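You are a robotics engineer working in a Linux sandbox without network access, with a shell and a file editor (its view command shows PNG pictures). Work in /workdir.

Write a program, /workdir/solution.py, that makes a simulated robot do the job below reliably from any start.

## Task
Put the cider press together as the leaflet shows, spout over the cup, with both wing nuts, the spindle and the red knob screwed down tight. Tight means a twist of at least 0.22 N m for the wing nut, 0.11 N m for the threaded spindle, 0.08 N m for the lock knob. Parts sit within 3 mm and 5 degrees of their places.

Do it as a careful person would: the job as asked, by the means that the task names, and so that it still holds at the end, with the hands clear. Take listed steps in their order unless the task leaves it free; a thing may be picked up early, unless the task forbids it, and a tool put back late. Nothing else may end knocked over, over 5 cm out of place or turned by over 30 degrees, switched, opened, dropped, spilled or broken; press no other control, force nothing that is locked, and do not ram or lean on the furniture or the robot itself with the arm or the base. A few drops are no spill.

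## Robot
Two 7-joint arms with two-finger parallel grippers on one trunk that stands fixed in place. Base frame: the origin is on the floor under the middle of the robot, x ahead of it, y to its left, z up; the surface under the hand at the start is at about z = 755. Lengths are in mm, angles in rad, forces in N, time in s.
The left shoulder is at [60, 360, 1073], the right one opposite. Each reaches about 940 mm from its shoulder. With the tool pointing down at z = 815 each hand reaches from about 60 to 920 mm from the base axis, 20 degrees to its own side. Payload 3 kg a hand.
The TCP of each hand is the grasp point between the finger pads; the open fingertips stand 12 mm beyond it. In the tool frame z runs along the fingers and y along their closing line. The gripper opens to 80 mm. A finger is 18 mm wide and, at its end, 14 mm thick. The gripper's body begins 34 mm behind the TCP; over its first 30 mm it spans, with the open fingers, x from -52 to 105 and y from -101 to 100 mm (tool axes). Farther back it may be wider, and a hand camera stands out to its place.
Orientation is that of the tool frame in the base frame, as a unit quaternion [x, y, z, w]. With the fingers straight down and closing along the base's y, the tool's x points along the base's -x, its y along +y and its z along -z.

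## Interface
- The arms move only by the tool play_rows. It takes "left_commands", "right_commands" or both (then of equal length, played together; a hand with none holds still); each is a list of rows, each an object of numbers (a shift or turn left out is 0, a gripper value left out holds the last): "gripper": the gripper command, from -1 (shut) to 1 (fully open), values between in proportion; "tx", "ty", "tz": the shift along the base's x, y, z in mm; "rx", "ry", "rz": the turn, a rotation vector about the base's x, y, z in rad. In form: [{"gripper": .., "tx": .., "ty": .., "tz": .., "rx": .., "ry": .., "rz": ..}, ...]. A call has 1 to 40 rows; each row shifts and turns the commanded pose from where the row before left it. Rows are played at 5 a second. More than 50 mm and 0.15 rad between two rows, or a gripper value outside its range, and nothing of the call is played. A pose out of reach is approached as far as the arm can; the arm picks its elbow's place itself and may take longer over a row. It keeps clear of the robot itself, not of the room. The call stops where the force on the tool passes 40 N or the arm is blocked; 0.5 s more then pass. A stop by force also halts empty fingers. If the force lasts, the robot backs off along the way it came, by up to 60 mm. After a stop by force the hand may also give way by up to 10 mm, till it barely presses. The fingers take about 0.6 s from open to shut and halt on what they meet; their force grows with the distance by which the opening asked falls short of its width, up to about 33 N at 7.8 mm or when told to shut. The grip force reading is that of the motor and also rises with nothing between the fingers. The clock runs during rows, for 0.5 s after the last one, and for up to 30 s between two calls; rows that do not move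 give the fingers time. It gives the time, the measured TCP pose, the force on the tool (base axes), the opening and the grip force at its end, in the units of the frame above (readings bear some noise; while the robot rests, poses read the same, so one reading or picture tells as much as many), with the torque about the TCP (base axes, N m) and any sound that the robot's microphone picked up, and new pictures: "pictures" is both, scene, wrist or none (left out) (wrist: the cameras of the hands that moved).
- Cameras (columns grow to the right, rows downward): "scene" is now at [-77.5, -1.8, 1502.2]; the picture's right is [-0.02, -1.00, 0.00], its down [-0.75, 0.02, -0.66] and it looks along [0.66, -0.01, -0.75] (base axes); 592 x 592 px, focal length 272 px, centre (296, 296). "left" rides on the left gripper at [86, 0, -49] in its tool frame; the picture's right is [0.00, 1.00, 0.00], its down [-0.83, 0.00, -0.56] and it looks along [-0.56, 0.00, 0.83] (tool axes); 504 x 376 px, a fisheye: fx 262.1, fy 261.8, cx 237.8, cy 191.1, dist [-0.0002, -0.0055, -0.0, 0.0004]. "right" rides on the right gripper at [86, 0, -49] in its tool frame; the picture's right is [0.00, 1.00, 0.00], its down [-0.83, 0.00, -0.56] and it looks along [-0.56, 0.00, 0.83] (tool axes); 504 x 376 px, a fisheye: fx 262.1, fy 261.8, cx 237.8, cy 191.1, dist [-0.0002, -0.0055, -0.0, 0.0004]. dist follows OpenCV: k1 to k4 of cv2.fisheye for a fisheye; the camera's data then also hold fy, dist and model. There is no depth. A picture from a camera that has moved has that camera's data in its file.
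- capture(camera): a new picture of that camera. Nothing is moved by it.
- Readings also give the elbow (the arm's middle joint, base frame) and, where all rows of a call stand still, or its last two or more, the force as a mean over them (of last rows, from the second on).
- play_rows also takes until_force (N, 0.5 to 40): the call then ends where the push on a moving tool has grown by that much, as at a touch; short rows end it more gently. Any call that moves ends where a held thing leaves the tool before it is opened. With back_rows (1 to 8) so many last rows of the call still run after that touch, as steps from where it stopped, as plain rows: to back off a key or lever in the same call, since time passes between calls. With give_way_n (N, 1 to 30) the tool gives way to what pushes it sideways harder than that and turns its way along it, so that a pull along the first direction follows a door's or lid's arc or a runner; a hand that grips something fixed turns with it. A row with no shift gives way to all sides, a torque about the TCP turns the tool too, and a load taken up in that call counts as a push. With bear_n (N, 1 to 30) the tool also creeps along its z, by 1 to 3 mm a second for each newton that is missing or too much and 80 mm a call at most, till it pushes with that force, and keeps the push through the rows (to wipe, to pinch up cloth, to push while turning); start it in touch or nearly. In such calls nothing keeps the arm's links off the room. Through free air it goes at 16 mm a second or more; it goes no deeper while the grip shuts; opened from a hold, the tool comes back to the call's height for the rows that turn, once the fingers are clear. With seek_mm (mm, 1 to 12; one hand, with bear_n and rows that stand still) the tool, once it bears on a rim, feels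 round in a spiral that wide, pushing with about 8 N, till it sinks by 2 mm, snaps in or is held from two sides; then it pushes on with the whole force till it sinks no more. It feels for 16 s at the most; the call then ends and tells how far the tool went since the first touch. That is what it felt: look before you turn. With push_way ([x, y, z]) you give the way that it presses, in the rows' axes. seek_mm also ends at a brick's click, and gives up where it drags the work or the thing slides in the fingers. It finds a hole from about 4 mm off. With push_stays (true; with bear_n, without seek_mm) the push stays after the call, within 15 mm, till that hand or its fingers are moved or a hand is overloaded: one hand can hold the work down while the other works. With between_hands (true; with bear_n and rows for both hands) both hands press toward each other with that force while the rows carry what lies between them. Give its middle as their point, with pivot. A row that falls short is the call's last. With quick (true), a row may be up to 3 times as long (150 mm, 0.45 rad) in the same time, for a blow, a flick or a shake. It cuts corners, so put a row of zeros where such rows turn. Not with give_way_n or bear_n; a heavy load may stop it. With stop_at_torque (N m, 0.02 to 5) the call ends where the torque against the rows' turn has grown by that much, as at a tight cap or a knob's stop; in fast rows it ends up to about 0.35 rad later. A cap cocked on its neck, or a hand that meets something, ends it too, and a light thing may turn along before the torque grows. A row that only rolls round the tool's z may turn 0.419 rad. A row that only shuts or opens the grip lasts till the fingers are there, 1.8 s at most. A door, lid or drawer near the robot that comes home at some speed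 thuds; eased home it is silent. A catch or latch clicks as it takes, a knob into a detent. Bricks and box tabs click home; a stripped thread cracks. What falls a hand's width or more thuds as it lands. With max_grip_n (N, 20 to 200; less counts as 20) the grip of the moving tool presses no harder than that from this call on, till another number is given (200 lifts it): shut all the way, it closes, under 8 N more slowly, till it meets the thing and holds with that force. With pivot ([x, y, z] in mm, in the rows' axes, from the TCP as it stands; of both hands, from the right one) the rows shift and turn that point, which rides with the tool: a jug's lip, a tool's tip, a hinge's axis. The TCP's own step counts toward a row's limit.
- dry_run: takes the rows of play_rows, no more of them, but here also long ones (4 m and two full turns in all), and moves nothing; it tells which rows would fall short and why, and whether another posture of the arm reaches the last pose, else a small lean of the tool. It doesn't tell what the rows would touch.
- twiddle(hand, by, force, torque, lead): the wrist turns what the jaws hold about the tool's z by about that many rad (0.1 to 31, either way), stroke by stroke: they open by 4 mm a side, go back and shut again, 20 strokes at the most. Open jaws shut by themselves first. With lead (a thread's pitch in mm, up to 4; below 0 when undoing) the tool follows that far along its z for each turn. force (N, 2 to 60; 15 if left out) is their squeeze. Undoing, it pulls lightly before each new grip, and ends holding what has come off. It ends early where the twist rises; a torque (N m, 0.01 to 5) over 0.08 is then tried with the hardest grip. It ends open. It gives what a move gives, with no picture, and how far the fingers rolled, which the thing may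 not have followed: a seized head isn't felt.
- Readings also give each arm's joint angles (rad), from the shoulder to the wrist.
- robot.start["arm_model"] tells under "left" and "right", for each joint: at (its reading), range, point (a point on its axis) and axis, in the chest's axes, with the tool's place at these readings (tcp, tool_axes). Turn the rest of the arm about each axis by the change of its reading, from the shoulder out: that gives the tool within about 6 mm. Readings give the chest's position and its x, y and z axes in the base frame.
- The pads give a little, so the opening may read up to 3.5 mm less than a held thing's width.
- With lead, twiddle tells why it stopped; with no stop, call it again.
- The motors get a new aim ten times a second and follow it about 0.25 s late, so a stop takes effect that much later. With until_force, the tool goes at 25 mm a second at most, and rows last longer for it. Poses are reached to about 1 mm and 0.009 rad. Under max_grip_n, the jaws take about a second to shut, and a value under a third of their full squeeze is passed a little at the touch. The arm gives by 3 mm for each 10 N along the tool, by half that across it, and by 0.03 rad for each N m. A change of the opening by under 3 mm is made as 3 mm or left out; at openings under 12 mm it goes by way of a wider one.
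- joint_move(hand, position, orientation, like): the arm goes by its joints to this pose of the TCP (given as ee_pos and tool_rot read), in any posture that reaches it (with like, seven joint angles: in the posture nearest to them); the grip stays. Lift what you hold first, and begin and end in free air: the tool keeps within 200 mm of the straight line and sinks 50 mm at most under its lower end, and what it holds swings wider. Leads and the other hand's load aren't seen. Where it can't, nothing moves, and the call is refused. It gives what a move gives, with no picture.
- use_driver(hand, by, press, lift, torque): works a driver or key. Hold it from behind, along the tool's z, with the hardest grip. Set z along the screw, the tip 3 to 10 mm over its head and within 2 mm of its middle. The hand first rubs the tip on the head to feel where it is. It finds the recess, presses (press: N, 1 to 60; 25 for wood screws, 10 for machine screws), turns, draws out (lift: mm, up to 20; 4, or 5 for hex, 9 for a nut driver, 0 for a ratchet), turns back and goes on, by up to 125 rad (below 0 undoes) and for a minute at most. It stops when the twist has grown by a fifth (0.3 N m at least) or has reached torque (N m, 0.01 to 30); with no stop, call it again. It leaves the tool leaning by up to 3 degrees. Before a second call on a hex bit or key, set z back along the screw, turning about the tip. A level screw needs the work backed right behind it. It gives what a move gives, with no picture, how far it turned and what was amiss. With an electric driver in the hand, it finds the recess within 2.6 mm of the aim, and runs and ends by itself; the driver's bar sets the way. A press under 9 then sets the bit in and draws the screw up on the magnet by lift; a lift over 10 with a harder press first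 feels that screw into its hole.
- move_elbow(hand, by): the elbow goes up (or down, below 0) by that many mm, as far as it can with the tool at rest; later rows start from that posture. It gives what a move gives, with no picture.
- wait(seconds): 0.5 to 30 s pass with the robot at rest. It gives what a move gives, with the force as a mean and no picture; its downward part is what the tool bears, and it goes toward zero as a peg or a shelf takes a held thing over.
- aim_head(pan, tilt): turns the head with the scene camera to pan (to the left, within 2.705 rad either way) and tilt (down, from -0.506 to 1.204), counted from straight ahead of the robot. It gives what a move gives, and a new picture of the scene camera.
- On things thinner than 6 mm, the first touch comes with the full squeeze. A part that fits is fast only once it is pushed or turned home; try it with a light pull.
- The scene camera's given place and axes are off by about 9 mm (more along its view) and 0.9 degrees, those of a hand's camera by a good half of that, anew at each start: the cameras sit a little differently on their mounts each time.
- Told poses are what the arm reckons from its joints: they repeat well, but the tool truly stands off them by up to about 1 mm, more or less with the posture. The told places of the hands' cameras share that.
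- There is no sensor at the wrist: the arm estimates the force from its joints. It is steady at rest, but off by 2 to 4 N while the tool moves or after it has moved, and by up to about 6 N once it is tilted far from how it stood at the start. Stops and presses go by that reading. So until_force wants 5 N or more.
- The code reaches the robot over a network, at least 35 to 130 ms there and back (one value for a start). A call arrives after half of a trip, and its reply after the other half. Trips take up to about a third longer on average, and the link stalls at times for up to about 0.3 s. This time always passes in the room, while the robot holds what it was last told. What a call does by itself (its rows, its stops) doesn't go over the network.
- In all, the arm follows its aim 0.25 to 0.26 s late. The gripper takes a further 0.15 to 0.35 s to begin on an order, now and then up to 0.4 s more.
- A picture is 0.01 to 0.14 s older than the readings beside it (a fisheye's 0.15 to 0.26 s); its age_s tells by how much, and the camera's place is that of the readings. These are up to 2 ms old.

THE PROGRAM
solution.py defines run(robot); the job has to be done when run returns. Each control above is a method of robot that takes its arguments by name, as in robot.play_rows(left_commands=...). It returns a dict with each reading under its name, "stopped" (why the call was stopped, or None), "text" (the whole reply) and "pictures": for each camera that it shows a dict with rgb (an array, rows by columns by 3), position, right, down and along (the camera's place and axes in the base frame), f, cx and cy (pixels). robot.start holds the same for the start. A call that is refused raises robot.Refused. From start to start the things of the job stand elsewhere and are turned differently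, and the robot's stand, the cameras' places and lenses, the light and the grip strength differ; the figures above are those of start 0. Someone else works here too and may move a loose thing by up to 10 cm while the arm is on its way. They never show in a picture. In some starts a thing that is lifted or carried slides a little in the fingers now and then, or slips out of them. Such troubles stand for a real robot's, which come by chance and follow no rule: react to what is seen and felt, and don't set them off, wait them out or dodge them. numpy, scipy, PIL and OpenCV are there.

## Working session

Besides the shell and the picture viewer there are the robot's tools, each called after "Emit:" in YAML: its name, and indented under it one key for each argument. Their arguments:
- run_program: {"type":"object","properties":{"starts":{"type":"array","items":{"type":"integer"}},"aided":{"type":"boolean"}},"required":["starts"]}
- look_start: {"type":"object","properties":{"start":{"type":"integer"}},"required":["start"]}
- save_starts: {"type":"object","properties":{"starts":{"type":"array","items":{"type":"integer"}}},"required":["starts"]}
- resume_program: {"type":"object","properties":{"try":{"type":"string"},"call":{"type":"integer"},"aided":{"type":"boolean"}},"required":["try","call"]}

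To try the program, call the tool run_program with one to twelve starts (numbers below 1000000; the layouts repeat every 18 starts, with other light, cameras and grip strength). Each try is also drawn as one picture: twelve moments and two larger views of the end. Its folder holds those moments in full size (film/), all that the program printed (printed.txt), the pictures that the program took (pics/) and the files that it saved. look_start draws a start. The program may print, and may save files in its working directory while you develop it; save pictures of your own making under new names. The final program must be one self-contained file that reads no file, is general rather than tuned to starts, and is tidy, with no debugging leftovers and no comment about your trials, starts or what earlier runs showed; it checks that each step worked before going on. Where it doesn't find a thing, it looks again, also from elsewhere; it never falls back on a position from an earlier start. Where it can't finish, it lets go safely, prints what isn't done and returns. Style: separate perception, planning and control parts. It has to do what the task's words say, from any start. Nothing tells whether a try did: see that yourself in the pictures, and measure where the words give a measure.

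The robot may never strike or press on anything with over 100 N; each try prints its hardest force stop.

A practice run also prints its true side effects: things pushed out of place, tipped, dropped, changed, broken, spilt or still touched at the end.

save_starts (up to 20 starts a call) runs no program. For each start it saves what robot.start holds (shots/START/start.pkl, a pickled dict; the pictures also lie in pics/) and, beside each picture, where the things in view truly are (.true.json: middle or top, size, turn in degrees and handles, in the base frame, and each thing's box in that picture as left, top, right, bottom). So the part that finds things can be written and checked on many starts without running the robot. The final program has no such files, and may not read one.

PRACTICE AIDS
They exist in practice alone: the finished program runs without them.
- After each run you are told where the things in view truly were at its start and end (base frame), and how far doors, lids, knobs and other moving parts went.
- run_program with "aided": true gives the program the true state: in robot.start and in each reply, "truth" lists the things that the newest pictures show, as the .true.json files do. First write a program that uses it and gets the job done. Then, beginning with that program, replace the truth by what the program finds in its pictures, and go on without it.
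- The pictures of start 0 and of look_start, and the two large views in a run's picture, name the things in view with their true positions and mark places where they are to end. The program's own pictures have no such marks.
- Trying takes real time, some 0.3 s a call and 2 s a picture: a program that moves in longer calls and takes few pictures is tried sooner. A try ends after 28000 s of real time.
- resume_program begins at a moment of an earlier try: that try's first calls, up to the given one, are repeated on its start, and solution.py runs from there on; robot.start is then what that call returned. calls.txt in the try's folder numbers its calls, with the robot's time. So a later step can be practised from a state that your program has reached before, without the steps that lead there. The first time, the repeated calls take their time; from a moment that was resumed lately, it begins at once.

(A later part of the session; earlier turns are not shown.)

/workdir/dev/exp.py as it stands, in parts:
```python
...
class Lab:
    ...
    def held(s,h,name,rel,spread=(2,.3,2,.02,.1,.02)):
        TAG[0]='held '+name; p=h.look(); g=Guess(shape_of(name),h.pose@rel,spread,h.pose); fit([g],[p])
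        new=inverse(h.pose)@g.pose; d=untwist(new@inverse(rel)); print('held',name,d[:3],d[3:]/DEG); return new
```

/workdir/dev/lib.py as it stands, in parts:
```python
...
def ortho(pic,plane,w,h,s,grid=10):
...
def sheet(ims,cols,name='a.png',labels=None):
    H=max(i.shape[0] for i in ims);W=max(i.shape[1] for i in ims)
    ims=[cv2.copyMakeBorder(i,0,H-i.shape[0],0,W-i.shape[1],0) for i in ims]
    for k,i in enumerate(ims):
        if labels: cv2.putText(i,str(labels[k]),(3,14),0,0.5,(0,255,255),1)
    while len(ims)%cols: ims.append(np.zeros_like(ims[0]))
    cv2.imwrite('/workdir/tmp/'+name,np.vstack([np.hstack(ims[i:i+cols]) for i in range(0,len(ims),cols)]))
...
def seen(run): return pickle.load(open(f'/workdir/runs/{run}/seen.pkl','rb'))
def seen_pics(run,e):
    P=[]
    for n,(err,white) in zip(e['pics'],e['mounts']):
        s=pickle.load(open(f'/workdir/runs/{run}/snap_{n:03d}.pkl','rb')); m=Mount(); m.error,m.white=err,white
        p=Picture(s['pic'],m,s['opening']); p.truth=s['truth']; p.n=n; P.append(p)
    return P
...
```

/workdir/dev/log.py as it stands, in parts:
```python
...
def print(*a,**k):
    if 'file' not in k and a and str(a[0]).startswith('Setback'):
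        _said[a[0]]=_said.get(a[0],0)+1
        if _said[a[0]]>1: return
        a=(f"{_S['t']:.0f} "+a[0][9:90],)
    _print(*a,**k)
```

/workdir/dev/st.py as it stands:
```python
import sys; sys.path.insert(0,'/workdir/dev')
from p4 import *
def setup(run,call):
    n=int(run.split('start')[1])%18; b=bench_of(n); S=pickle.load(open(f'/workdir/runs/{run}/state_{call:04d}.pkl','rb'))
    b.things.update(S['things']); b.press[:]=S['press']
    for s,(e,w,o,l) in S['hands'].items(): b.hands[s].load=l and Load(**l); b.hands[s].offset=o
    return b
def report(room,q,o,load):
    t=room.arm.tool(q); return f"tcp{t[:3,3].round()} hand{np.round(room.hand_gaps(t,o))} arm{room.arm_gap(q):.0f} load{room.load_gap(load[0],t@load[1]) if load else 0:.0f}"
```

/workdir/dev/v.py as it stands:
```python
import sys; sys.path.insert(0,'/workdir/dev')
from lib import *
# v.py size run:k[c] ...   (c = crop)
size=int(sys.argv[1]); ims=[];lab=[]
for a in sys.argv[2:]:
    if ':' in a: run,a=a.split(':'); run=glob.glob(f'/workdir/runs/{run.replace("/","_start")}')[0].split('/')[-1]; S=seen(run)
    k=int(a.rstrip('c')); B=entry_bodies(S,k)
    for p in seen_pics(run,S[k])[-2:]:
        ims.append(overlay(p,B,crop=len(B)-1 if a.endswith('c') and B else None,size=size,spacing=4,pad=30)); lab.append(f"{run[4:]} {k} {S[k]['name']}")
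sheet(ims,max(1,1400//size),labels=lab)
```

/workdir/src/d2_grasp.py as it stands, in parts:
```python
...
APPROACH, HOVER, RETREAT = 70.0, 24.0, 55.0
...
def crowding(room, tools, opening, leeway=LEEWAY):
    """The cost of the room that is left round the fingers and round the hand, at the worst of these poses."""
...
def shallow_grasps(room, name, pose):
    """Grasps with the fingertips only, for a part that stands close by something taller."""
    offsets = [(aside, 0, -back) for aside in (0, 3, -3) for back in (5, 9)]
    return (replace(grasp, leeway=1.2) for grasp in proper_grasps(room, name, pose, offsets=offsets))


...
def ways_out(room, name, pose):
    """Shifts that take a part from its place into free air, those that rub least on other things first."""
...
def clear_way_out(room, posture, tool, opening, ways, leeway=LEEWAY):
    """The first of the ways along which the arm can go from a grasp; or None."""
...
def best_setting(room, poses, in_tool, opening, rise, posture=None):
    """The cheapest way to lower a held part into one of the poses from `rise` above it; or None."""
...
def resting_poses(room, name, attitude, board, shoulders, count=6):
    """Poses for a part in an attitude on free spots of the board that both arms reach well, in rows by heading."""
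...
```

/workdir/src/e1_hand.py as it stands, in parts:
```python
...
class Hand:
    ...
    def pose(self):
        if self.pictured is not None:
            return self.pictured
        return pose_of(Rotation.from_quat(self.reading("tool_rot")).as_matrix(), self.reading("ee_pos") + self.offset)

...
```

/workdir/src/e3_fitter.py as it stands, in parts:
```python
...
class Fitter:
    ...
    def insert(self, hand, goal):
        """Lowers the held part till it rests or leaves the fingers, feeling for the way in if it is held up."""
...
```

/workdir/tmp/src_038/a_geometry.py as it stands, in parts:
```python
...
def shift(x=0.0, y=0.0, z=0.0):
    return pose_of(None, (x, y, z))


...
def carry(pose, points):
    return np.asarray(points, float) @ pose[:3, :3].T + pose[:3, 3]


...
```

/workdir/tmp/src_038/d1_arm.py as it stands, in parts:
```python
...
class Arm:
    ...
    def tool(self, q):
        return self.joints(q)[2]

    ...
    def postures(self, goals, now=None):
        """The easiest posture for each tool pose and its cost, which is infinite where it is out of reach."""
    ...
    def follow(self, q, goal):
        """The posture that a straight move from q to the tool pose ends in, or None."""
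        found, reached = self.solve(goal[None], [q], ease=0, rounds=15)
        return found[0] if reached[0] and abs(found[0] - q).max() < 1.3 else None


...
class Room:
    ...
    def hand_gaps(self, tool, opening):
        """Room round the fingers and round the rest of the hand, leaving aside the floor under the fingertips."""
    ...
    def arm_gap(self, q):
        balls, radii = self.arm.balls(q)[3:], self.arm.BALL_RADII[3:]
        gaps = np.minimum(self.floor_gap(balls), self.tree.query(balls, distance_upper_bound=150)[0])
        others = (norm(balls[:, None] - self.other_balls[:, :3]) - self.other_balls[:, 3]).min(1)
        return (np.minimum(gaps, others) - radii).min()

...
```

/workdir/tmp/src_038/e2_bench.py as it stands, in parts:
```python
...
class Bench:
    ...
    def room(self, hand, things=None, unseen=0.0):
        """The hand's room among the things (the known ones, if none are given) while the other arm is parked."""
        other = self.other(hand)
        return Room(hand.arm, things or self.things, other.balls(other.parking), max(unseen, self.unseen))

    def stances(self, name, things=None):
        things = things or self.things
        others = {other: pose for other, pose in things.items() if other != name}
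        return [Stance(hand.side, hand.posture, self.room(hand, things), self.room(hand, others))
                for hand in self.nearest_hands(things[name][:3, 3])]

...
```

```bash
cd /workdir; cat src/c3_search.py | sed -n 1,260p
```

```text
# ======================================================================================
# Perception: searching for a part by its colours and its outline
# ======================================================================================

WORK_AREA = np.array([(x, y, -BOARD_THICK) for x in np.linspace(-190, 230, 9) for y in np.linspace(-520, 520, 21)])


def bodies_of(things, without=()):
    return [(shape_of(name), pose) for name, pose in things.items() if name not in ("board", *without)]


class View:
    """A picture as evidence for one shape, given the other things that are known."""

    def __init__(self, picture, shape, things, without):
        self.picture, self.shape, self.others = picture, shape, bodies_of(things, without)
        cells = tint_cells(picture.tints - picture.mount.white)
        rivals = backdrop_likelihood(cells, ~self._mask([(things["board"], WORK_AREA)]))
        floor = np.full(cells.shape, -1.6)
        for material in TINTS:
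            mask = self._mask([(pose, points) for shape, pose in self.others
                               for made_of, points in shape.pieces if made_of == material])
            rivals[mask] += LIKELIHOODS[material][cells[mask]]
            floor[mask] = -0.4
        free = picture.inside(np.indices(cells.shape)[::-1].transpose(1, 2, 0), 1)
        free &= ~self._mask([(pose, points) for shape, pose in picture.blockers for _, points in shape.pieces])
        self.odds = [(np.clip(np.log(LIKELIHOODS[material][cells] / rivals + 1e-3), floor, 2.0) * free)
                     .astype(np.float32) for material in self.shape.palette]
        self.any_odds = np.max(self.odds, axis=0)

    def _mask(self, pieces):
        """The pixels within the hull of any of the (pose, points) pieces."""
        mask = np.zeros(self.picture.size[::-1], np.uint8)
        for pose, points in pieces:
            local = carry(inverse(self.picture.pose) @ pose, points)
            local = local[local[:, 2] > 0]
            if len(local) > 2:
                cv2.fillConvexPoly(mask, cv2.convexHull(np.rint(self.picture.image_of(local)).astype(np.int32)), 1)
        return mask > 0

    def colour_scores(self, rotations, middles, cell):
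        """Log odds, in mm^2 of silhouette, for the shape's middle at each place (rows) in each attitude (columns)."""
        shape, picture = self.shape, self.picture
        anchor = middles.mean(0)
        chosen = np.random.default_rng(0).permutation(len(shape.points))[:int(3 * shape.area / cell ** 2)]
        points = (shape.points[chosen] - shape.middle) @ rotations.transpose(0, 2, 1) + anchor
        local = carry(inverse(picture.pose), points)
        pitch = cell * picture.focal[0] / norm(anchor - picture.eye)
        spots = np.rint((picture.image_of(local) - picture.project(anchor)) / pitch).astype(int)
        half = min(abs(spots).max(), 30)
        spots = np.clip(spots, -half, half) + half
        far_first = np.argsort(-norm(local), axis=1)
        spots = np.take_along_axis(spots[..., 1] * (2 * half + 1) + spots[..., 0], far_first, 1)
        templates = np.full((len(rotations), (2 * half + 1) ** 2), -1)
        np.put_along_axis(templates, spots, shape.point_colours[chosen][far_first], 1)
        grid = (np.indices((2 * half + 1,) * 2)[::-1].reshape(2, -1).T - half) * pitch
        pixels = picture.project(middles)[:, None] + grid
        scores = 0
        for k, odds in enumerate(self.odds):
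            patches = picture.sample(pixels, cv2.GaussianBlur(odds, (0, 0), 0.35 * pitch))
            scores = scores + patches @ (templates == k).T.astype(np.float32)
        return scores * cell ** 2

    def agreement(self, pose):
        """Mean colour odds of the visible surface, mean match of the visible edges, and the two amounts seen."""
        shape, picture = self.shape, self.picture
        chosen = np.random.default_rng(0).permutation(len(shape.points))[:900]
        points = carry(pose, shape.points[chosen])
        normals = shape.normals[shape.point_faces[chosen]] @ pose[:3, :3].T
        facing = (normals * unit(picture.eye - points)).sum(1)
        keep = np.flatnonzero((facing > 0) & picture.inside(picture.project(points)))
        bodies = [(shape, pose), *picture.blockers, *self.others]
        keep = keep[~hidden(points[keep] + 0.15 * normals[keep], picture.eye, bodies)]
        edges = visible_edges(shape, pose, picture, bodies[1:])
        if len(edges.points) < 8:
            return np.zeros(4)
        odds = picture.sample(picture.project(points)[None], np.dstack(self.odds)).reshape(len(points), -1)
        colour = odds[keep, shape.point_colours[chosen[keep]]] @ facing[keep] / (facing[keep].sum() + 1e-6)
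        offset, clear = nearest_edges(picture, *edge_normals(picture, pose, edges), 3.0, self.any_odds, edges.rim)
        weights = np.where(edges.rim, 1.0, 0.6)
        met = np.average(clear * np.exp(-0.5 * (offset / 1.1) ** 2), weights=weights)
        spacing = 2.5 * norm(carry(pose, shape.middle) - picture.eye) / picture.focal[0]
        return np.array([colour, met, facing[keep].sum() / len(chosen) * 4, weights.sum() * spacing / shape.radius / 9])


def views_of(name, pictures, things):
    return [View(picture, shape_of(name), things, [name]) for picture in pictures]


@dataclass
class Match:
    """A fitted pose with the evidence for it."""
    pose: np.ndarray
    colour: float
    edges: float
    seen: float
    score: float

    @property
    def sound(self):
        return self.seen > 0.25 and self.edges > 0.22 and self.colour > -0.1 and self.colour + 5 * self.edges > 2.1

    @property
    def credible(self):
        """Good enough for a thing that was expected just there."""
        return self.edges > 0.15 and self.colour + 5 * self.edges > 1.4


def match_of(views, pose):
    colour, edges, area, length = np.array([view.agreement(pose) for view in views]).T
    return Match(pose, colour @ area / max(area.sum(), 1e-6), edges @ length / max(length.sum(), 1e-6), area.max(),
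                 (colour @ area + 3 * (edges - 0.25) @ length) / len(views))


def attitudes(kind, most_tilt):
    """Rotations that cover the attitudes of a part up to a tilt, leaving out those that look the same."""
    step = np.clip(9 / SHAPES[kind].radius, 0.1 if most_tilt < 1 else 0.2, 0.36)
    period = PERIODS.get(kind, 0)
    spins = np.linspace(0, period, int(period / step) + 1, endpoint=False)
    angles = [(azimuth, tilt, spin - azimuth) for tilt in np.linspace(0, most_tilt, round(most_tilt / step) + 1)
              for azimuth in np.linspace(0, 2 * np.pi, int(2 * np.pi * np.sin(tilt) / step) + 1, endpoint=False)
              for spin in spins]
    return Rotation.from_euler("ZYZ", angles).as_matrix()


def difference(kind, a, b):
    """How far apart two poses of a part are: the middles in mm, and the attitudes in rad."""
    middle = SHAPES[kind].middle
    angle = angle_between(a[:3, 2], b[:3, 2])
    if kind in PERIODS:
        angle = max(angle, abs(wrapped(yaw_of(inverse(a) @ aligning(b[:3, 2], a[:3, 2]) @ b), PERIODS[kind])))
    return norm(carry(a, middle) - carry(b, middle)), angle


def best_poses(kind, scores, rotations, middles, count):
    """The best few poses of a table of scores that differ in attitude."""
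    rows, poses = scores.argmax(0), []
    tops = scores.max(0)
    for k in np.argsort(-tops)[:200]:
        pose = pose_of(rotations[k], middles[rows[k]]) @ shift(*-SHAPES[kind].middle)
        if len(poses) == count or (poses and tops[k] < 0.6 * tops.max()):
            break
        if all(difference(kind, pose, other)[1] > 0.55 for other in poses):
            poses.append(pose)
    return poses


def cell_of(shape):
    return float(np.clip(shape.radius / 11, 2.5, 9))


def likely_places(views, board, near, span, count):
    """Places where the views agree on a patch of the shape's colours, best first."""
    shape = views[0].shape
    size = np.sqrt(shape.area) / 4
    shares = np.bincount(shape.point_colours) / len(shape.points)
    offsets = np.arange(-span[0], span[0] + 1, 6), np.arange(-span[1], span[1] + 1, 6)
    heights = np.r_[0:60:12, 60:PRESS_HEIGHT + 60:22] - 4.0
    grid = np.stack(np.meshgrid(heights, *offsets, indexing="ij")[::-1], -1)[..., [1, 0, 2]]
    grid = carry(board, grid + carry(inverse(board), near) * (1, 1, 0))
    volume = 0
    for view in views:
        pixels = view.picture.project(grid).reshape(-1, grid.shape[2], 2)
        odds = np.log(np.tensordot(np.sqrt(shares), np.exp(view.odds), 1) / np.sqrt(shares).sum())
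        volume = volume + view.picture.sample(pixels, odds).reshape(grid.shape[:3]) / len(views)
    volume = np.array([cv2.GaussianBlur(level, (0, 0), size / 10) - 0.6 * cv2.GaussianBlur(level, (0, 0), size / 3)
                       for level in volume])
    props = cKDTree(np.concatenate([carry(pose, other.cloud) for other, pose in views[0].others]))
    propped = np.isfinite(props.query(grid, distance_upper_bound=min(shape.radius, 30))[0])
    volume -= 0.004 * np.minimum(heights[:, None, None], np.where(propped, 80, np.inf))
    places = []
    for _ in range(count):
        best = np.unravel_index(volume.argmax(), volume.shape)
        if volume[best] > 0:
            places.append(grid[best])
            volume[:, norm((grid[0] - grid[best])[..., :2]) < max(shape.radius, 30)] = -np.inf
    return places


def search_at(kind, views, place, table, most_tilt):
    """Rough poses of a part whose middle is near a place, and the best one's colour score."""
    shape = SHAPES[kind]
    cell = cell_of(shape)
    rotations = attitudes(kind, most_tilt)
    across = np.arange(-6, 7) * cell
    heights = np.unique(np.maximum(place[2] + np.arange(-3, 5) * 1.5 * cell, table + 4))
    middles = np.array([(place[0] + x, place[1] + y, z) for x in across for y in across for z in heights])
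    scores = sum(view.colour_scores(rotations, middles, cell) for view in views) / len(views) / (shape.area / 4)
    lowest = middles[:, 2:] + (rotations[:, 2] @ (shape.hull - shape.middle).T).min(1) - table
    scores -= 0.05 * np.maximum(-lowest - cell, 0) + 0.003 * np.clip(lowest - 25, 0, 60)
    return best_poses(kind, scores, rotations, middles, 5), scores.max()


def refine(views, poses, spread, basis=None):
    """The best match that a fit from one of the rough poses gives."""
    shape, pictures, others = views[0].shape, [view.picture for view in views], views[0].others
    wide = cell_of(shape) * 1.6 * max(p.focal[0] / norm(p.eye - carry(poses[0], shape.middle)) for p in pictures)
    matches = []
    for pose in poses:
        guess = Guess(shape, pose, spread, basis, odds={view.picture: view.any_odds for view in views})
        fit([guess], pictures, np.geomspace(np.clip(wide, 4, 12), 2, 4), others, most=120)
        matches.append(match_of(views, guess.pose))
    return max(matches, key=lambda match: match.score)


def lengthways(views, match):
    """The match or a better one: a long part's outline fits nearly as well when it is slid or rolled over."""
    shape, spread = views[0].shape, (4, 4, 4, 0.1, 0.1, 0.1)
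    extent, core = np.ptp(shape.hull, axis=0), shape.points.mean(0)
    if extent.max() < 3 * np.median(extent):
        return match
    along = np.eye(3)[extent.argmax()]
    slides = [shift(*share * extent.max() * along) for share in (-0.14, -0.09, -0.04, 0.04, 0.09, 0.14)]
    for changes in (slides, [shift(*core) @ turn(along, np.pi) @ shift(*-core)]):
        rival = refine(views, [match.pose @ change for change in changes], spread)
        match = rival if rival.score > match.score + 0.05 else match
    return match


def grounded(shape, pose, board):
    """The pose moved onto the table or the board, if it lies about on one of them."""
    hull = carry(inverse(board) @ pose, shape.hull)
    over_board = (abs(hull[:, :2]) < BOARD_HALF - 2).all(1)
    gap = (hull[:, 2] + BOARD_THICK * ~over_board).min()
    return moved(pose, -gap * Z) if -5 < gap < 1.2 else pose


def supported(shape, pose, board, others):
    """Whether a part in this pose lies on the board, on the table or against another thing."""
    points = carry(pose, shape.cloud)
    tree = cKDTree(points)
    return points[:, 2].min() < board[2, 3] + 12 or any(
        tree.query(carry(place, other.cloud), distance_upper_bound=8)[0].min() < 8 for other, place in others)


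def resting_tilt(shape, pose):
    """The tilt at which a part that is let go in this pose comes to rest on level ground."""
    hull = (shape.hull - shape.points.mean(0)) @ pose[:3, :3].T
    outward = unit(pose[:3, 2] * (1, 1, 0) + 1e-6 * X)
    changes = np.arange(-tilt_of(pose), np.pi - tilt_of(pose), 1 * DEG)
    heights = (np.outer(np.sin(changes), hull @ outward) - np.outer(np.cos(changes), hull[:, 2])).max(1)
    k = abs(changes).argmin()
    while heights[max(k - 1, 0):k + 2].min() < heights[k]:
        k = max(k - 1, 0) + heights[max(k - 1, 0):k + 2].argmin()
    return tilt_of(pose) + changes[k]


def settle(views, match):
    """The match, or one with the tilt at which the part would rest, if that is about as good."""
    shape, pose = views[0].shape, match.pose
    outward, tilt = unit(pose[:3, 2] * (1, 1, 0) + 1e-6 * X), resting_tilt(shape, pose)
    basis = tool_pose(carry(pose, shape.middle), Z, np.cross(Z, outward))
    rested = basis @ turn(Y, tilt - tilt_of(pose)) @ inverse(basis) @ pose
    rival = refine(views, [rested], (4, 4, 4, 0.2 if np.sin(tilt) > 0.1 else 0.001, 0.001, 0.2), basis)
    return rival if rival.sound and rival.score > 0.94 * match.score else match


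def find_part(name, pictures, things, near, span):
```

```bash
cd /workdir; python3 dev/v.py 460 038/18:54 038/21:52 038/21:41 038/28:43; sed -n 194,204p runs/038_start28/log.txt | cut -c1-220; grep -n "find wheel\|track wheel" runs/038_start21/log.txt | cut -c1-160
```

```text
 377.9 [48] held cup p[47] [663.5 217.6 810.3] y-0.2 t0.2 c0.4 e0.64 s0.6 err[-0.5 -1.4 -1.7] tilt179 0.1s
 379.0   #225 play l [ 0.3 -0.3  0.3] -> [664.9 218.5 822.4] F[-0.7  0.2 -0.3] Tz0.01 o48.5 q7=-0.28
 381.0   #226 play l [  0.   0. -34.] until_force -> [664.1 218.4 797.1] F[-0.6  0.4  1.4] Tz0.2 o48.5 q7=-0.28 stopped in row 1 (left hand): the force on the tool changed by as much as was asked; the commanded pose now 
 382.3   #227 play l -> [664.  218.3 796.9] F[-0.7  0.   0.2] Tz0.18 o79.5 q7=-0.28 left_mean force: [-0.81, 0.11, 0.71] right_mean force: [-0.02, -0.36, -0.6]
 383.5   #228 play l [ 0.8 -0.4 55. ] -> [664.8 217.8 852. ] F[-1.4 -0.4 -1. ] Tz0.0 o79.5 q7=-0.28
 385.2   #229 join l -> [570.  232.1 954.4] F[1.4 0.3 1.4] Tz0.11 o79.5 q7=-0.81 Q[0.237, 0.094, 0.054, 2.283, -0.293, 0.775, -0.805]
 386.8   #230 join l -> [653.  198.8 890. ] F[-0.2 -1.3 -1.6] Tz0.13 o79.5 q7=-1.32 Q[0.351, 0.426, -0.021, 2.004, -0.576, 0.726, -1.321] heard: thud, thud
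 389.4   #233 join l -> [635.  168.2 982.3] F[-0.2  0.3 -1.8] Tz0.0 o79.5 q7=-1.37 Q[0.375, 0.258, 0.035, 1.991, -0.504, 0.909, -1.374]
 391.3   #234 join l -> [639.  190.1 933.4] F[-0.2  0.8  1. ] Tz0.12 o79.5 q7=-0.57 Q[0.304, 0.328, 0.017, 2.007, -0.253, 0.81, -0.569]
 393.3   #235 join l -> [645.8 218.5 890.7] F[-0.8  0.1  1.9] Tz0.04 o79.5 q7=0.23 Q[0.264, 0.401, -0.026, 2.018, 0.017, 0.724, 0.229]
 394.4 [49] find cup p[48, 49] NONE 0.7s
23:  56.9 [3] find wheel p[0, 1, 2, 3, 4, 5, 6, 7] NONE 25.5s
```

View /workdir/tmp/a.png

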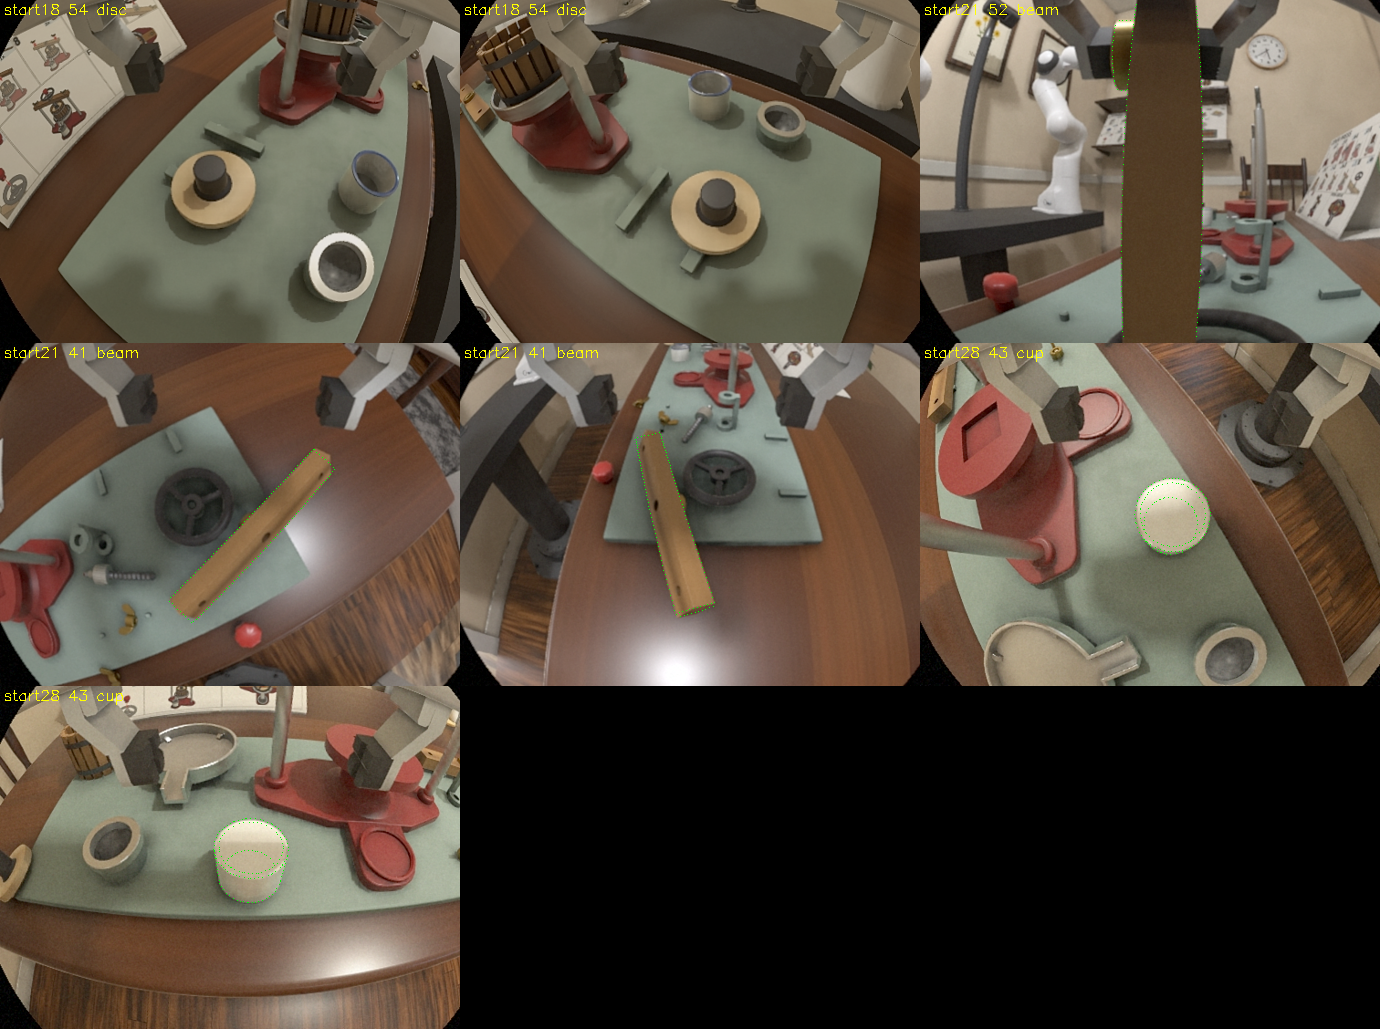

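```bash
cd /workdir; sed -n 260,350p src/c3_search.py; cat > tmp/t2.py <<'E'
import sys; sys.path.insert(0,'/workdir/dev')
from st import *
b=setup('038_start27',314); name,T,post=pickle.load(open('/workdir/runs/038_start27/plan_knob.pkl','rb'))
S=pickle.load(open('/workdir/runs/038_start27/seen.pkl','rb')); b.things.update(T); 
b.things['knob']=S[74]['pose']; st=b.stances('knob')[0]; print(st.side); room=st.room; pose=b.things['knob']
print(pose[:3,3], carry(b.things['board'],[(38.6,-185,64),(0,0,0)]))
G=list(shallow_grasps(room,'knob',pose)); print(len(G))
rows=[(room.hand_gaps(g.tool,g.opening),g) for g in G]; rows=[r for r in rows if r[0][0]>1 and r[0][1]>0]
P,c=room.arm.postures([g.tool@shift(0,0,-APPROACH) for _,g in rows])
for (gap,g),cc in zip(rows,c):
    if np.isfinite(cc): print(np.round(gap,1),g.style,g.held[:3,3].round(1),g.tool[:3,1].round(2),round(cc,1))
E
python3 tmp/t2.py | head -40; sed -n 12,60p dev/lib.py
```

```text
def find_part(name, pictures, things, near, span):
    """The best match for a part in its last known pose or within (x, y) spans of a place; or None."""
    kind, shape, board = kind_of(name), shape_of(name), things["board"]
    views = views_of(name, pictures, things)
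    places = []
    for place in likely_places(views, board, near, span, 5):
        seeing = [view for view in views if view.picture.inside(view.picture.project(place), 15)]
        places += [(place, sorted(seeing, key=lambda view: norm(view.picture.eye - place))[:4])] if seeing else []

    def finished(seeing, match, level=False):
        """The match at its best, if it is sound and the part could lie so."""
        match = lengthways(seeing, match) if match.credible else match
        match = settle(seeing, match) if match.sound and not level else match
        return match if match.sound and supported(shape, match.pose, board, views[0].others) else None

    best = finished(views, refine(views, [things[name]], (4, 4, 4, 0.2, 0.2, 0.3))) if name in things else None
    for most_tilt, spread in ((0, 0.001), (np.pi, 0.3)):
        found = [(*search_at(kind, seeing, place, board[2, 3] - BOARD_THICK, most_tilt), seeing)
                 for place, seeing in places]
        for poses, score, seeing in found:
            if score > max(0.6 * max(score for _, score, _ in found), 0):
                match = finished(seeing, refine(seeing, poses, (6, 6, 6, spread, spread, 0.3)), most_tilt == 0)
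                if match and (best is None or match.score > best.score + 0.03 * most_tilt):
                    best = match
        if best and best.edges > 0.45 and shape.radius > 45 and kind != "spindle":
            break
    return best and replace(best, pose=grounded(shape, best.pose, board))


def track(name, pictures, things, spread, changes=(np.eye(4),)):
    """The best match that fits give from a thing's known pose, with each of the changes made to it."""
    return refine(views_of(name, pictures, things), [things[name] @ change for change in changes], spread)


def track_press(pictures, things, members, at):
    """The match for the frame with the parts that are on it, as one body; `at` is the place that matters most."""
    frame = things["frame"]
    meshes = [mesh.at(inverse(frame) @ things[name]) for name in members for mesh in shape_of(name).meshes]
    views = [View(picture, Shape(*meshes, spacing=7), things, members) for picture in pictures]
    level = righted(frame, carry(inverse(frame), at))
    level[2, 3] = things["board"][2, 3]
    guess = Guess(views[0].shape, level, (2.5, 2.5, 0.6, 0.002, 0.002, 0.012), shift(*at),
                  odds={view.picture: view.any_odds for view in views})
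    fit([guess], pictures, (8, 5, 3, 2, 1.5), views[0].others, most=700)
    return match_of(views, guess.pose)


def find_held(name, picture, things, expected):
    """The match for a part between the fingers, which may have slid or swung from its expected place in the tool."""
    kind, tool = kind_of(name), picture.tool
    (view,), shape = views_of(name, [picture], things), shape_of(name)
    pads = tool @ shift(0, 0, 3)
    spread = (2, 0.5, 2, 0.15 if kind == "nut" else 0.02, 0.1, 0.03)
    match = refine([view], [tool @ expected], spread, pads)
    angles = np.arange(-12, 13) * 7.5 * DEG
    swung = np.array([pads @ turn(Y, angle) @ shift(0, 0, -3) @ expected for angle in angles])
    centres = swung[:, :3, :3] @ shape.middle + swung[:, :3, 3]
    cell = cell_of(shape)
    steps = np.arange(-1, 1.01, 0.1) * (14 + norm(centres[12] - pads[:3, 3]))
    middles = centres[12] + np.array([(x, 0, z) for x in steps for z in steps]) @ tool[:3, :3].T
    scores = view.colour_scores(swung[:, :3, :3], middles, cell) / (shape.area / 4)
    scores -= 0.002 * norm(middles[:, None] - centres) ** 2 + 0.1 * abs(angles)
    rival = refine([view], best_poses(kind, scores, swung[:, :3, :3], middles, 3), (4, 0.5, 4, *spread[3:]), pads)
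    return rival if rival.score > match.score + 0.25 else match


def search_frame(views, board, expected):
    """The match for the frame, which stands on the board at or near the expected pose."""
    middle, table = carry(expected, SHAPES["frame"].middle), board[2, 3] - BOARD_THICK
    found = [search_at("frame", views, middle + (x, y, 0), table, 0) for x in (-80, 0, 80) for y in (-80, 0, 80)]
    poses = [poses[0] for poses, _ in sorted(found, key=lambda poses_and_score: -poses_and_score[1])[:4]]
    poses += search_at("frame", views, carry(poses[0], SHAPES["frame"].middle), table, 0)[0]
    poses = [moved(pose, (board[2, 3] - pose[2, 3]) * Z) for pose in (expected, *poses)]
    return refine(views, poses, (10, 10, 0.5, 0.001, 0.001, 0.1))


def calibrate(pictures, board):
    """Sets a hand camera's mount by its pictures of board, frame and fingers; gives the poses of the two."""
    mount = pictures[0].mount
    board = board_contrast(pictures, board[:3, 3], 60, 6, yaw_of(board) + np.arange(-4, 5) * DEG)[0]
    mount.white = board_tints(pictures, board)
    views = views_of("frame", pictures, {"board": board})
    frame = search_frame(views, board, board @ shift(*FRAME_ON_BOARD)).pose
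    level = (10, 10, 0.5, 0.001, 0.001, 0.1)
    guesses = [Guess(SHAPES["board"], board, level),
               Guess(SHAPES["frame"], frame, level, odds={view.picture: view.any_odds for view in views})]
    fit(guesses, pictures, (12, 9, 6, 4, 3, 2), mount=mount)
    fixed = (0.3, 0.3, 0.3, 0.001, 0.001, 0.001)
    fingers = [Guess(finger_shape(p.opening), p.tool, fixed, p.tool, p) for p in pictures]
    fit(guesses + fingers, pictures, (4, 3, 2, 1.5), mount=mount)
    return guesses[0].pose, match_of(views, guesses[1].pose)
right
[ 821.15 -199.53  767.13] [[ 803.69 -204.79  831.13]
 [ 764.9   -19.84  767.12]]
1584
[7.4 0.7] (0, 0, 0) [-0.   0.  32.5] [ 0.07  1.   -0.  ] 0.3
[7.4 0.4] (0, 0, 0) [-3.   0.  32.5] [ 0.07  1.   -0.  ] 0.3
[7.4 1.2] (0, 0, 0) [ 3.   0.  32.5] [ 0.07  1.   -0.  ] 0.3
[7.4 0.7] (0, 1, 0) [ 0.   0.  32.5] [-0.07 -1.    0.  ] 0.4
[7.4 1.2] (0, 1, 0) [-3.   0.  32.5] [-0.07 -1.    0.  ] 0.4
[7.4 0.4] (0, 1, 0) [ 3.   0.  32.5] [-0.07 -1.    0.  ] 0.4
[7.4 1.3] (0, 0, 0) [-0.  -0.  32.5] [-0.19  0.98 -0.  ] 0.3
[7.4 2.6] (0, 0, 0) [ 3.  -0.  32.5] [-0.19  0.98 -0.  ] 0.3
[7.4 1.3] (0, 1, 0) [ 0.   0.  32.5] [ 0.19 -0.98  0.  ] 0.5
[7.4 2.6] (0, 1, 0) [-3.   0.  32.5] [ 0.19 -0.98  0.  ] 0.5
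[2.7 2.5] (0, 0, 0) [ 0.   0.  32.5] [-0.56 -0.83  0.  ] 0.3
[4.4 2.5] (0, 0, 0) [-3.   0.  32.5] [-0.56 -0.83  0.  ] 0.3
[2.7 2.5] (0, 1, 0) [ 0.   0.  32.5] [ 0.56  0.83 -0.  ] 0.3
[4.4 2.5] (0, 1, 0) [ 3.  -0.  32.5] [ 0.56  0.83 -0.  ] 0.4
[7.4 2.3] (0, 0, 0) [ 0.  -0.  32.5] [-0.32 -0.95  0.  ] 0.4
[7.4 2.6] (0, 0, 0) [-3.  -0.  32.5] [-0.32 -0.95  0.  ] 0.4
[7.4 2.3] (0, 1, 0) [-0.   0.  32.5] [ 0.32  0.95 -0.  ] 0.3
[7.4 2.6] (0, 1, 0) [ 3.   0.  32.5] [ 0.32  0.95 -0.  ] 0.3
    im=cv2.remap(pic.rgb,uv[...,0],uv[...,1],cv2.INTER_CUBIC)[...,::-1].copy()
    im=(255*(im/255.)**.75).astype(np.uint8)
    if grid:
        for x in np.arange(-(w//2//grid)*grid,w/2,grid):
            for y in np.arange(-(h//2//grid)*grid,h/2,grid):
                cv2.circle(im,(int((x+w/2)*s),int((h/2-y)*s)),1 if (x or y) else 3,(255,255,0),-1)
    return im
def overlay(pic,bodies,sc=3,crop=None,pad=12,size=None,spacing=2.5):
    uvs=[]
    for i,(sh,T) in enumerate(bodies):
        p=visible_edges(sh,T,pic,pic.blockers+[b for j,b in enumerate(bodies) if j!=i],spacing=spacing,most=1500).points
        uvs.append(pic.project(carry(T,p)))
    uv=np.concatenate(uvs) if uvs else np.zeros((0,2))
    x0,y0,x1,y1=0,0,*pic.size
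    if crop is not None and len(uvs[crop]):
        x0,y0=np.maximum(uvs[crop].min(0)-pad,0).astype(int); x1,y1=np.minimum(uvs[crop].max(0)+pad,pic.size).astype(int)
    if size: sc=size/max(x1-x0,y1-y0)
    im=cv2.resize(pic.rgb[y0:y1,x0:x1,::-1],None,fx=sc,fy=sc,interpolation=cv2.INTER_CUBIC)
    im=(255*(im/255.)**.75).astype(np.uint8)
    for u in uv:
        q=((u-(x0,y0)+.5)*sc-.5)
        cv2.circle(im,(int(round(q[0])),int(round(q[1]))),1 if sc>2.2 else 0,(0,255,0),-1)
    return im[::-1,::-1].copy() if pic.bend is not None else im
def sheet(ims,cols,name='a.png',labels=None):
    H=max(i.shape[0] for i in ims);W=max(i.shape[1] for i in ims)
    ims=[cv2.copyMakeBorder(i,0,H-i.shape[0],0,W-i.shape[1],0) for i in ims]
    for k,i in enumerate(ims):
        if labels: cv2.putText(i,str(labels[k]),(3,14),0,0.5,(0,255,255),1)
    while len(ims)%cols: ims.append(np.zeros_like(ims[0]))
    cv2.imwrite('/workdir/tmp/'+name,np.vstack([np.hstack(ims[i:i+cols]) for i in range(0,len(ims),cols)]))
FRAMES=[(418,-20),(668,-120),(768,-20),(718,30),(718,-120),(768,30),(718,-120),(668,-20),(668,-70),(768,-20),(768,80),(618,-20),(718,30),(718,30),(668,-70),(668,-20),(718,-20),(618,80)]
def dataset(n):
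    d=[x for x in glob.glob(f'/workdir/runs/02[23]_start{n}')][0]
    S=[pickle.load(open(f,'rb')) for f in sorted(glob.glob(d+'/snap_*.pkl'))]
    M={'left':Mount(),'right':Mount()}; P=[]; tr={}
    for s in S:
        p=Picture(s['pic'],M[s['hand']]); p.side=s['hand']; p.tag=s['tag']; p.tool=p.told@inverse(CAMERA_ON_TOOL); p.opening=s['read'][s['hand']+'_opening']
        p.blockers=[(hand_shape(p.opening),p.tool)]; P.append(p)
        for t in s['truth'] or []: tr[(t['name'],tuple(t['centre']))]=t
    return M,P,list(tr.values())
RUNS=[0,1,2,4,5,6,7,8,10,12,13,14,15,16,17]
def loaded(n):
    cal=pickle.load(open('/workdir/tmp/cal.pkl','rb')); M,P,tr=dataset(n)
    for side in M: M[side].error=cal[n,side][0]
    return M,P,tr,pickle.load(open('/workdir/tmp/poses.pkl','rb'))[n]
def seen(run): return pickle.load(open(f'/workdir/runs/{run}/seen.pkl','rb'))
def seen_pics(run,e):
    P=[]
    for n,(err,white) in zip(e['pics'],e['mounts']):
```

```bash
cd /workdir; cat >> tmp/t2.py <<'E'
print('ways'); W=ways_out(st.emptied,'knob',pose); print([np.round(w).tolist() for w in W])
for (gap,g),p,cc in zip(rows,P,c):
    if np.isfinite(cc) and gap[1]>2:
        down=room.arm.follow(p,g.tool); print(down is not None, room.arm_gap(p), down is not None and room.arm_gap(down), clear_way_out(st.emptied,down,g.tool,g.width,W,1.2), [round(crowding(room,[g.tool@shift(0,0,-k)],g.opening,1.2),1) for k in (0,9,20,45,70)])
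        R=resting_poses(st.emptied,'knob',g.lay,b.things['board'],[h.arm.shoulder for h in b.hands.values()]); s=best_setting(st.emptied,np.concatenate(R),g.held,g.opening,HOVER); print('   ',s and s.part[:3,3])
E
python3 tmp/t2.py | sed -n '/ways/,$p' | head -20
cat > tmp/t3.py <<'E'
import sys; sys.path.insert(0,'/workdir/dev')
from lib import *
ims=[]
for run,k,z,at in (('038_start18',54,13,(60,210)),('038_start18',55,13,(60,210)),('038_start27',74,12,(40,-270))):
    S=seen(run); e=S[k]
    for p in seen_pics(run,e): ims.append(ortho(p,e['things']['board']@shift(*at,z),200,220,2.2,10))
sheet(ims,3)
E
python3 tmp/t3.py
```

```text
ways
[[[0.0, 0.0, 73.0]], [[0.0, 0.0, 73.0], [0.0, 0.0, 20.0]], [[0.0, 0.0, 8.0], [20.0, 0.0, 0.0], [0.0, 0.0, 73.0]], [[0.0, 0.0, 8.0], [17.0, 10.0, 0.0], [0.0, 0.0, 73.0]]]
True 6.818851416190668 -18.444227513745908 None [np.float64(8.4), inf, inf, inf, inf]
    [ 745.21 -339.86  767.16]
True 6.935194663777082 -15.7579571226185 None [np.float64(8.4), inf, inf, inf, inf]
    [ 745.19 -319.86  767.16]
True 5.63307602600193 -15.552515981862356 None [np.float64(9.9), np.float64(3.9), np.float64(3.9), np.float64(3.3), np.float64(6.1)]
    [ 745.19 -319.86  767.16]
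True 8.439130415939971 -17.42654597416569 None [np.float64(9.1), np.float64(2.8), np.float64(2.7), np.float64(2.6), np.float64(3.7)]
    [ 745.19 -319.86  767.16]
True 5.571114382986522 -16.59240171144772 None [np.float64(9.9), np.float64(5.2), np.float64(5.2), np.float64(4.6), inf]
    [ 745.19 -319.86  767.16]
True 8.379025523719093 -18.480321059035262 None [np.float64(9.1), np.float64(4.4), np.float64(4.4), np.float64(4.4), np.float64(16.4)]
    [ 745.21 -339.86  767.16]
True 5.645562464017928 -15.348974532947672 None [np.float64(9.4), np.float64(9.4), np.float64(9.4), np.float64(9.4), np.float64(8.8)]
    [ 745.21 -339.86  767.16]
True 8.091702459629857 -17.516429908117168 None [np.float64(8.4), np.float64(4.3), np.float64(4.3), np.float64(4.3), np.float64(3.9)]
    [ 745.21 -339.86  767.16]
True 5.558612070426896 -16.472307550469132 None [np.float64(9.4), np.float64(9.4), np.float64(9.4), np.float64(9.4), np.float64(8.8)]
    [ 745.21 -339.86  767.16]
```

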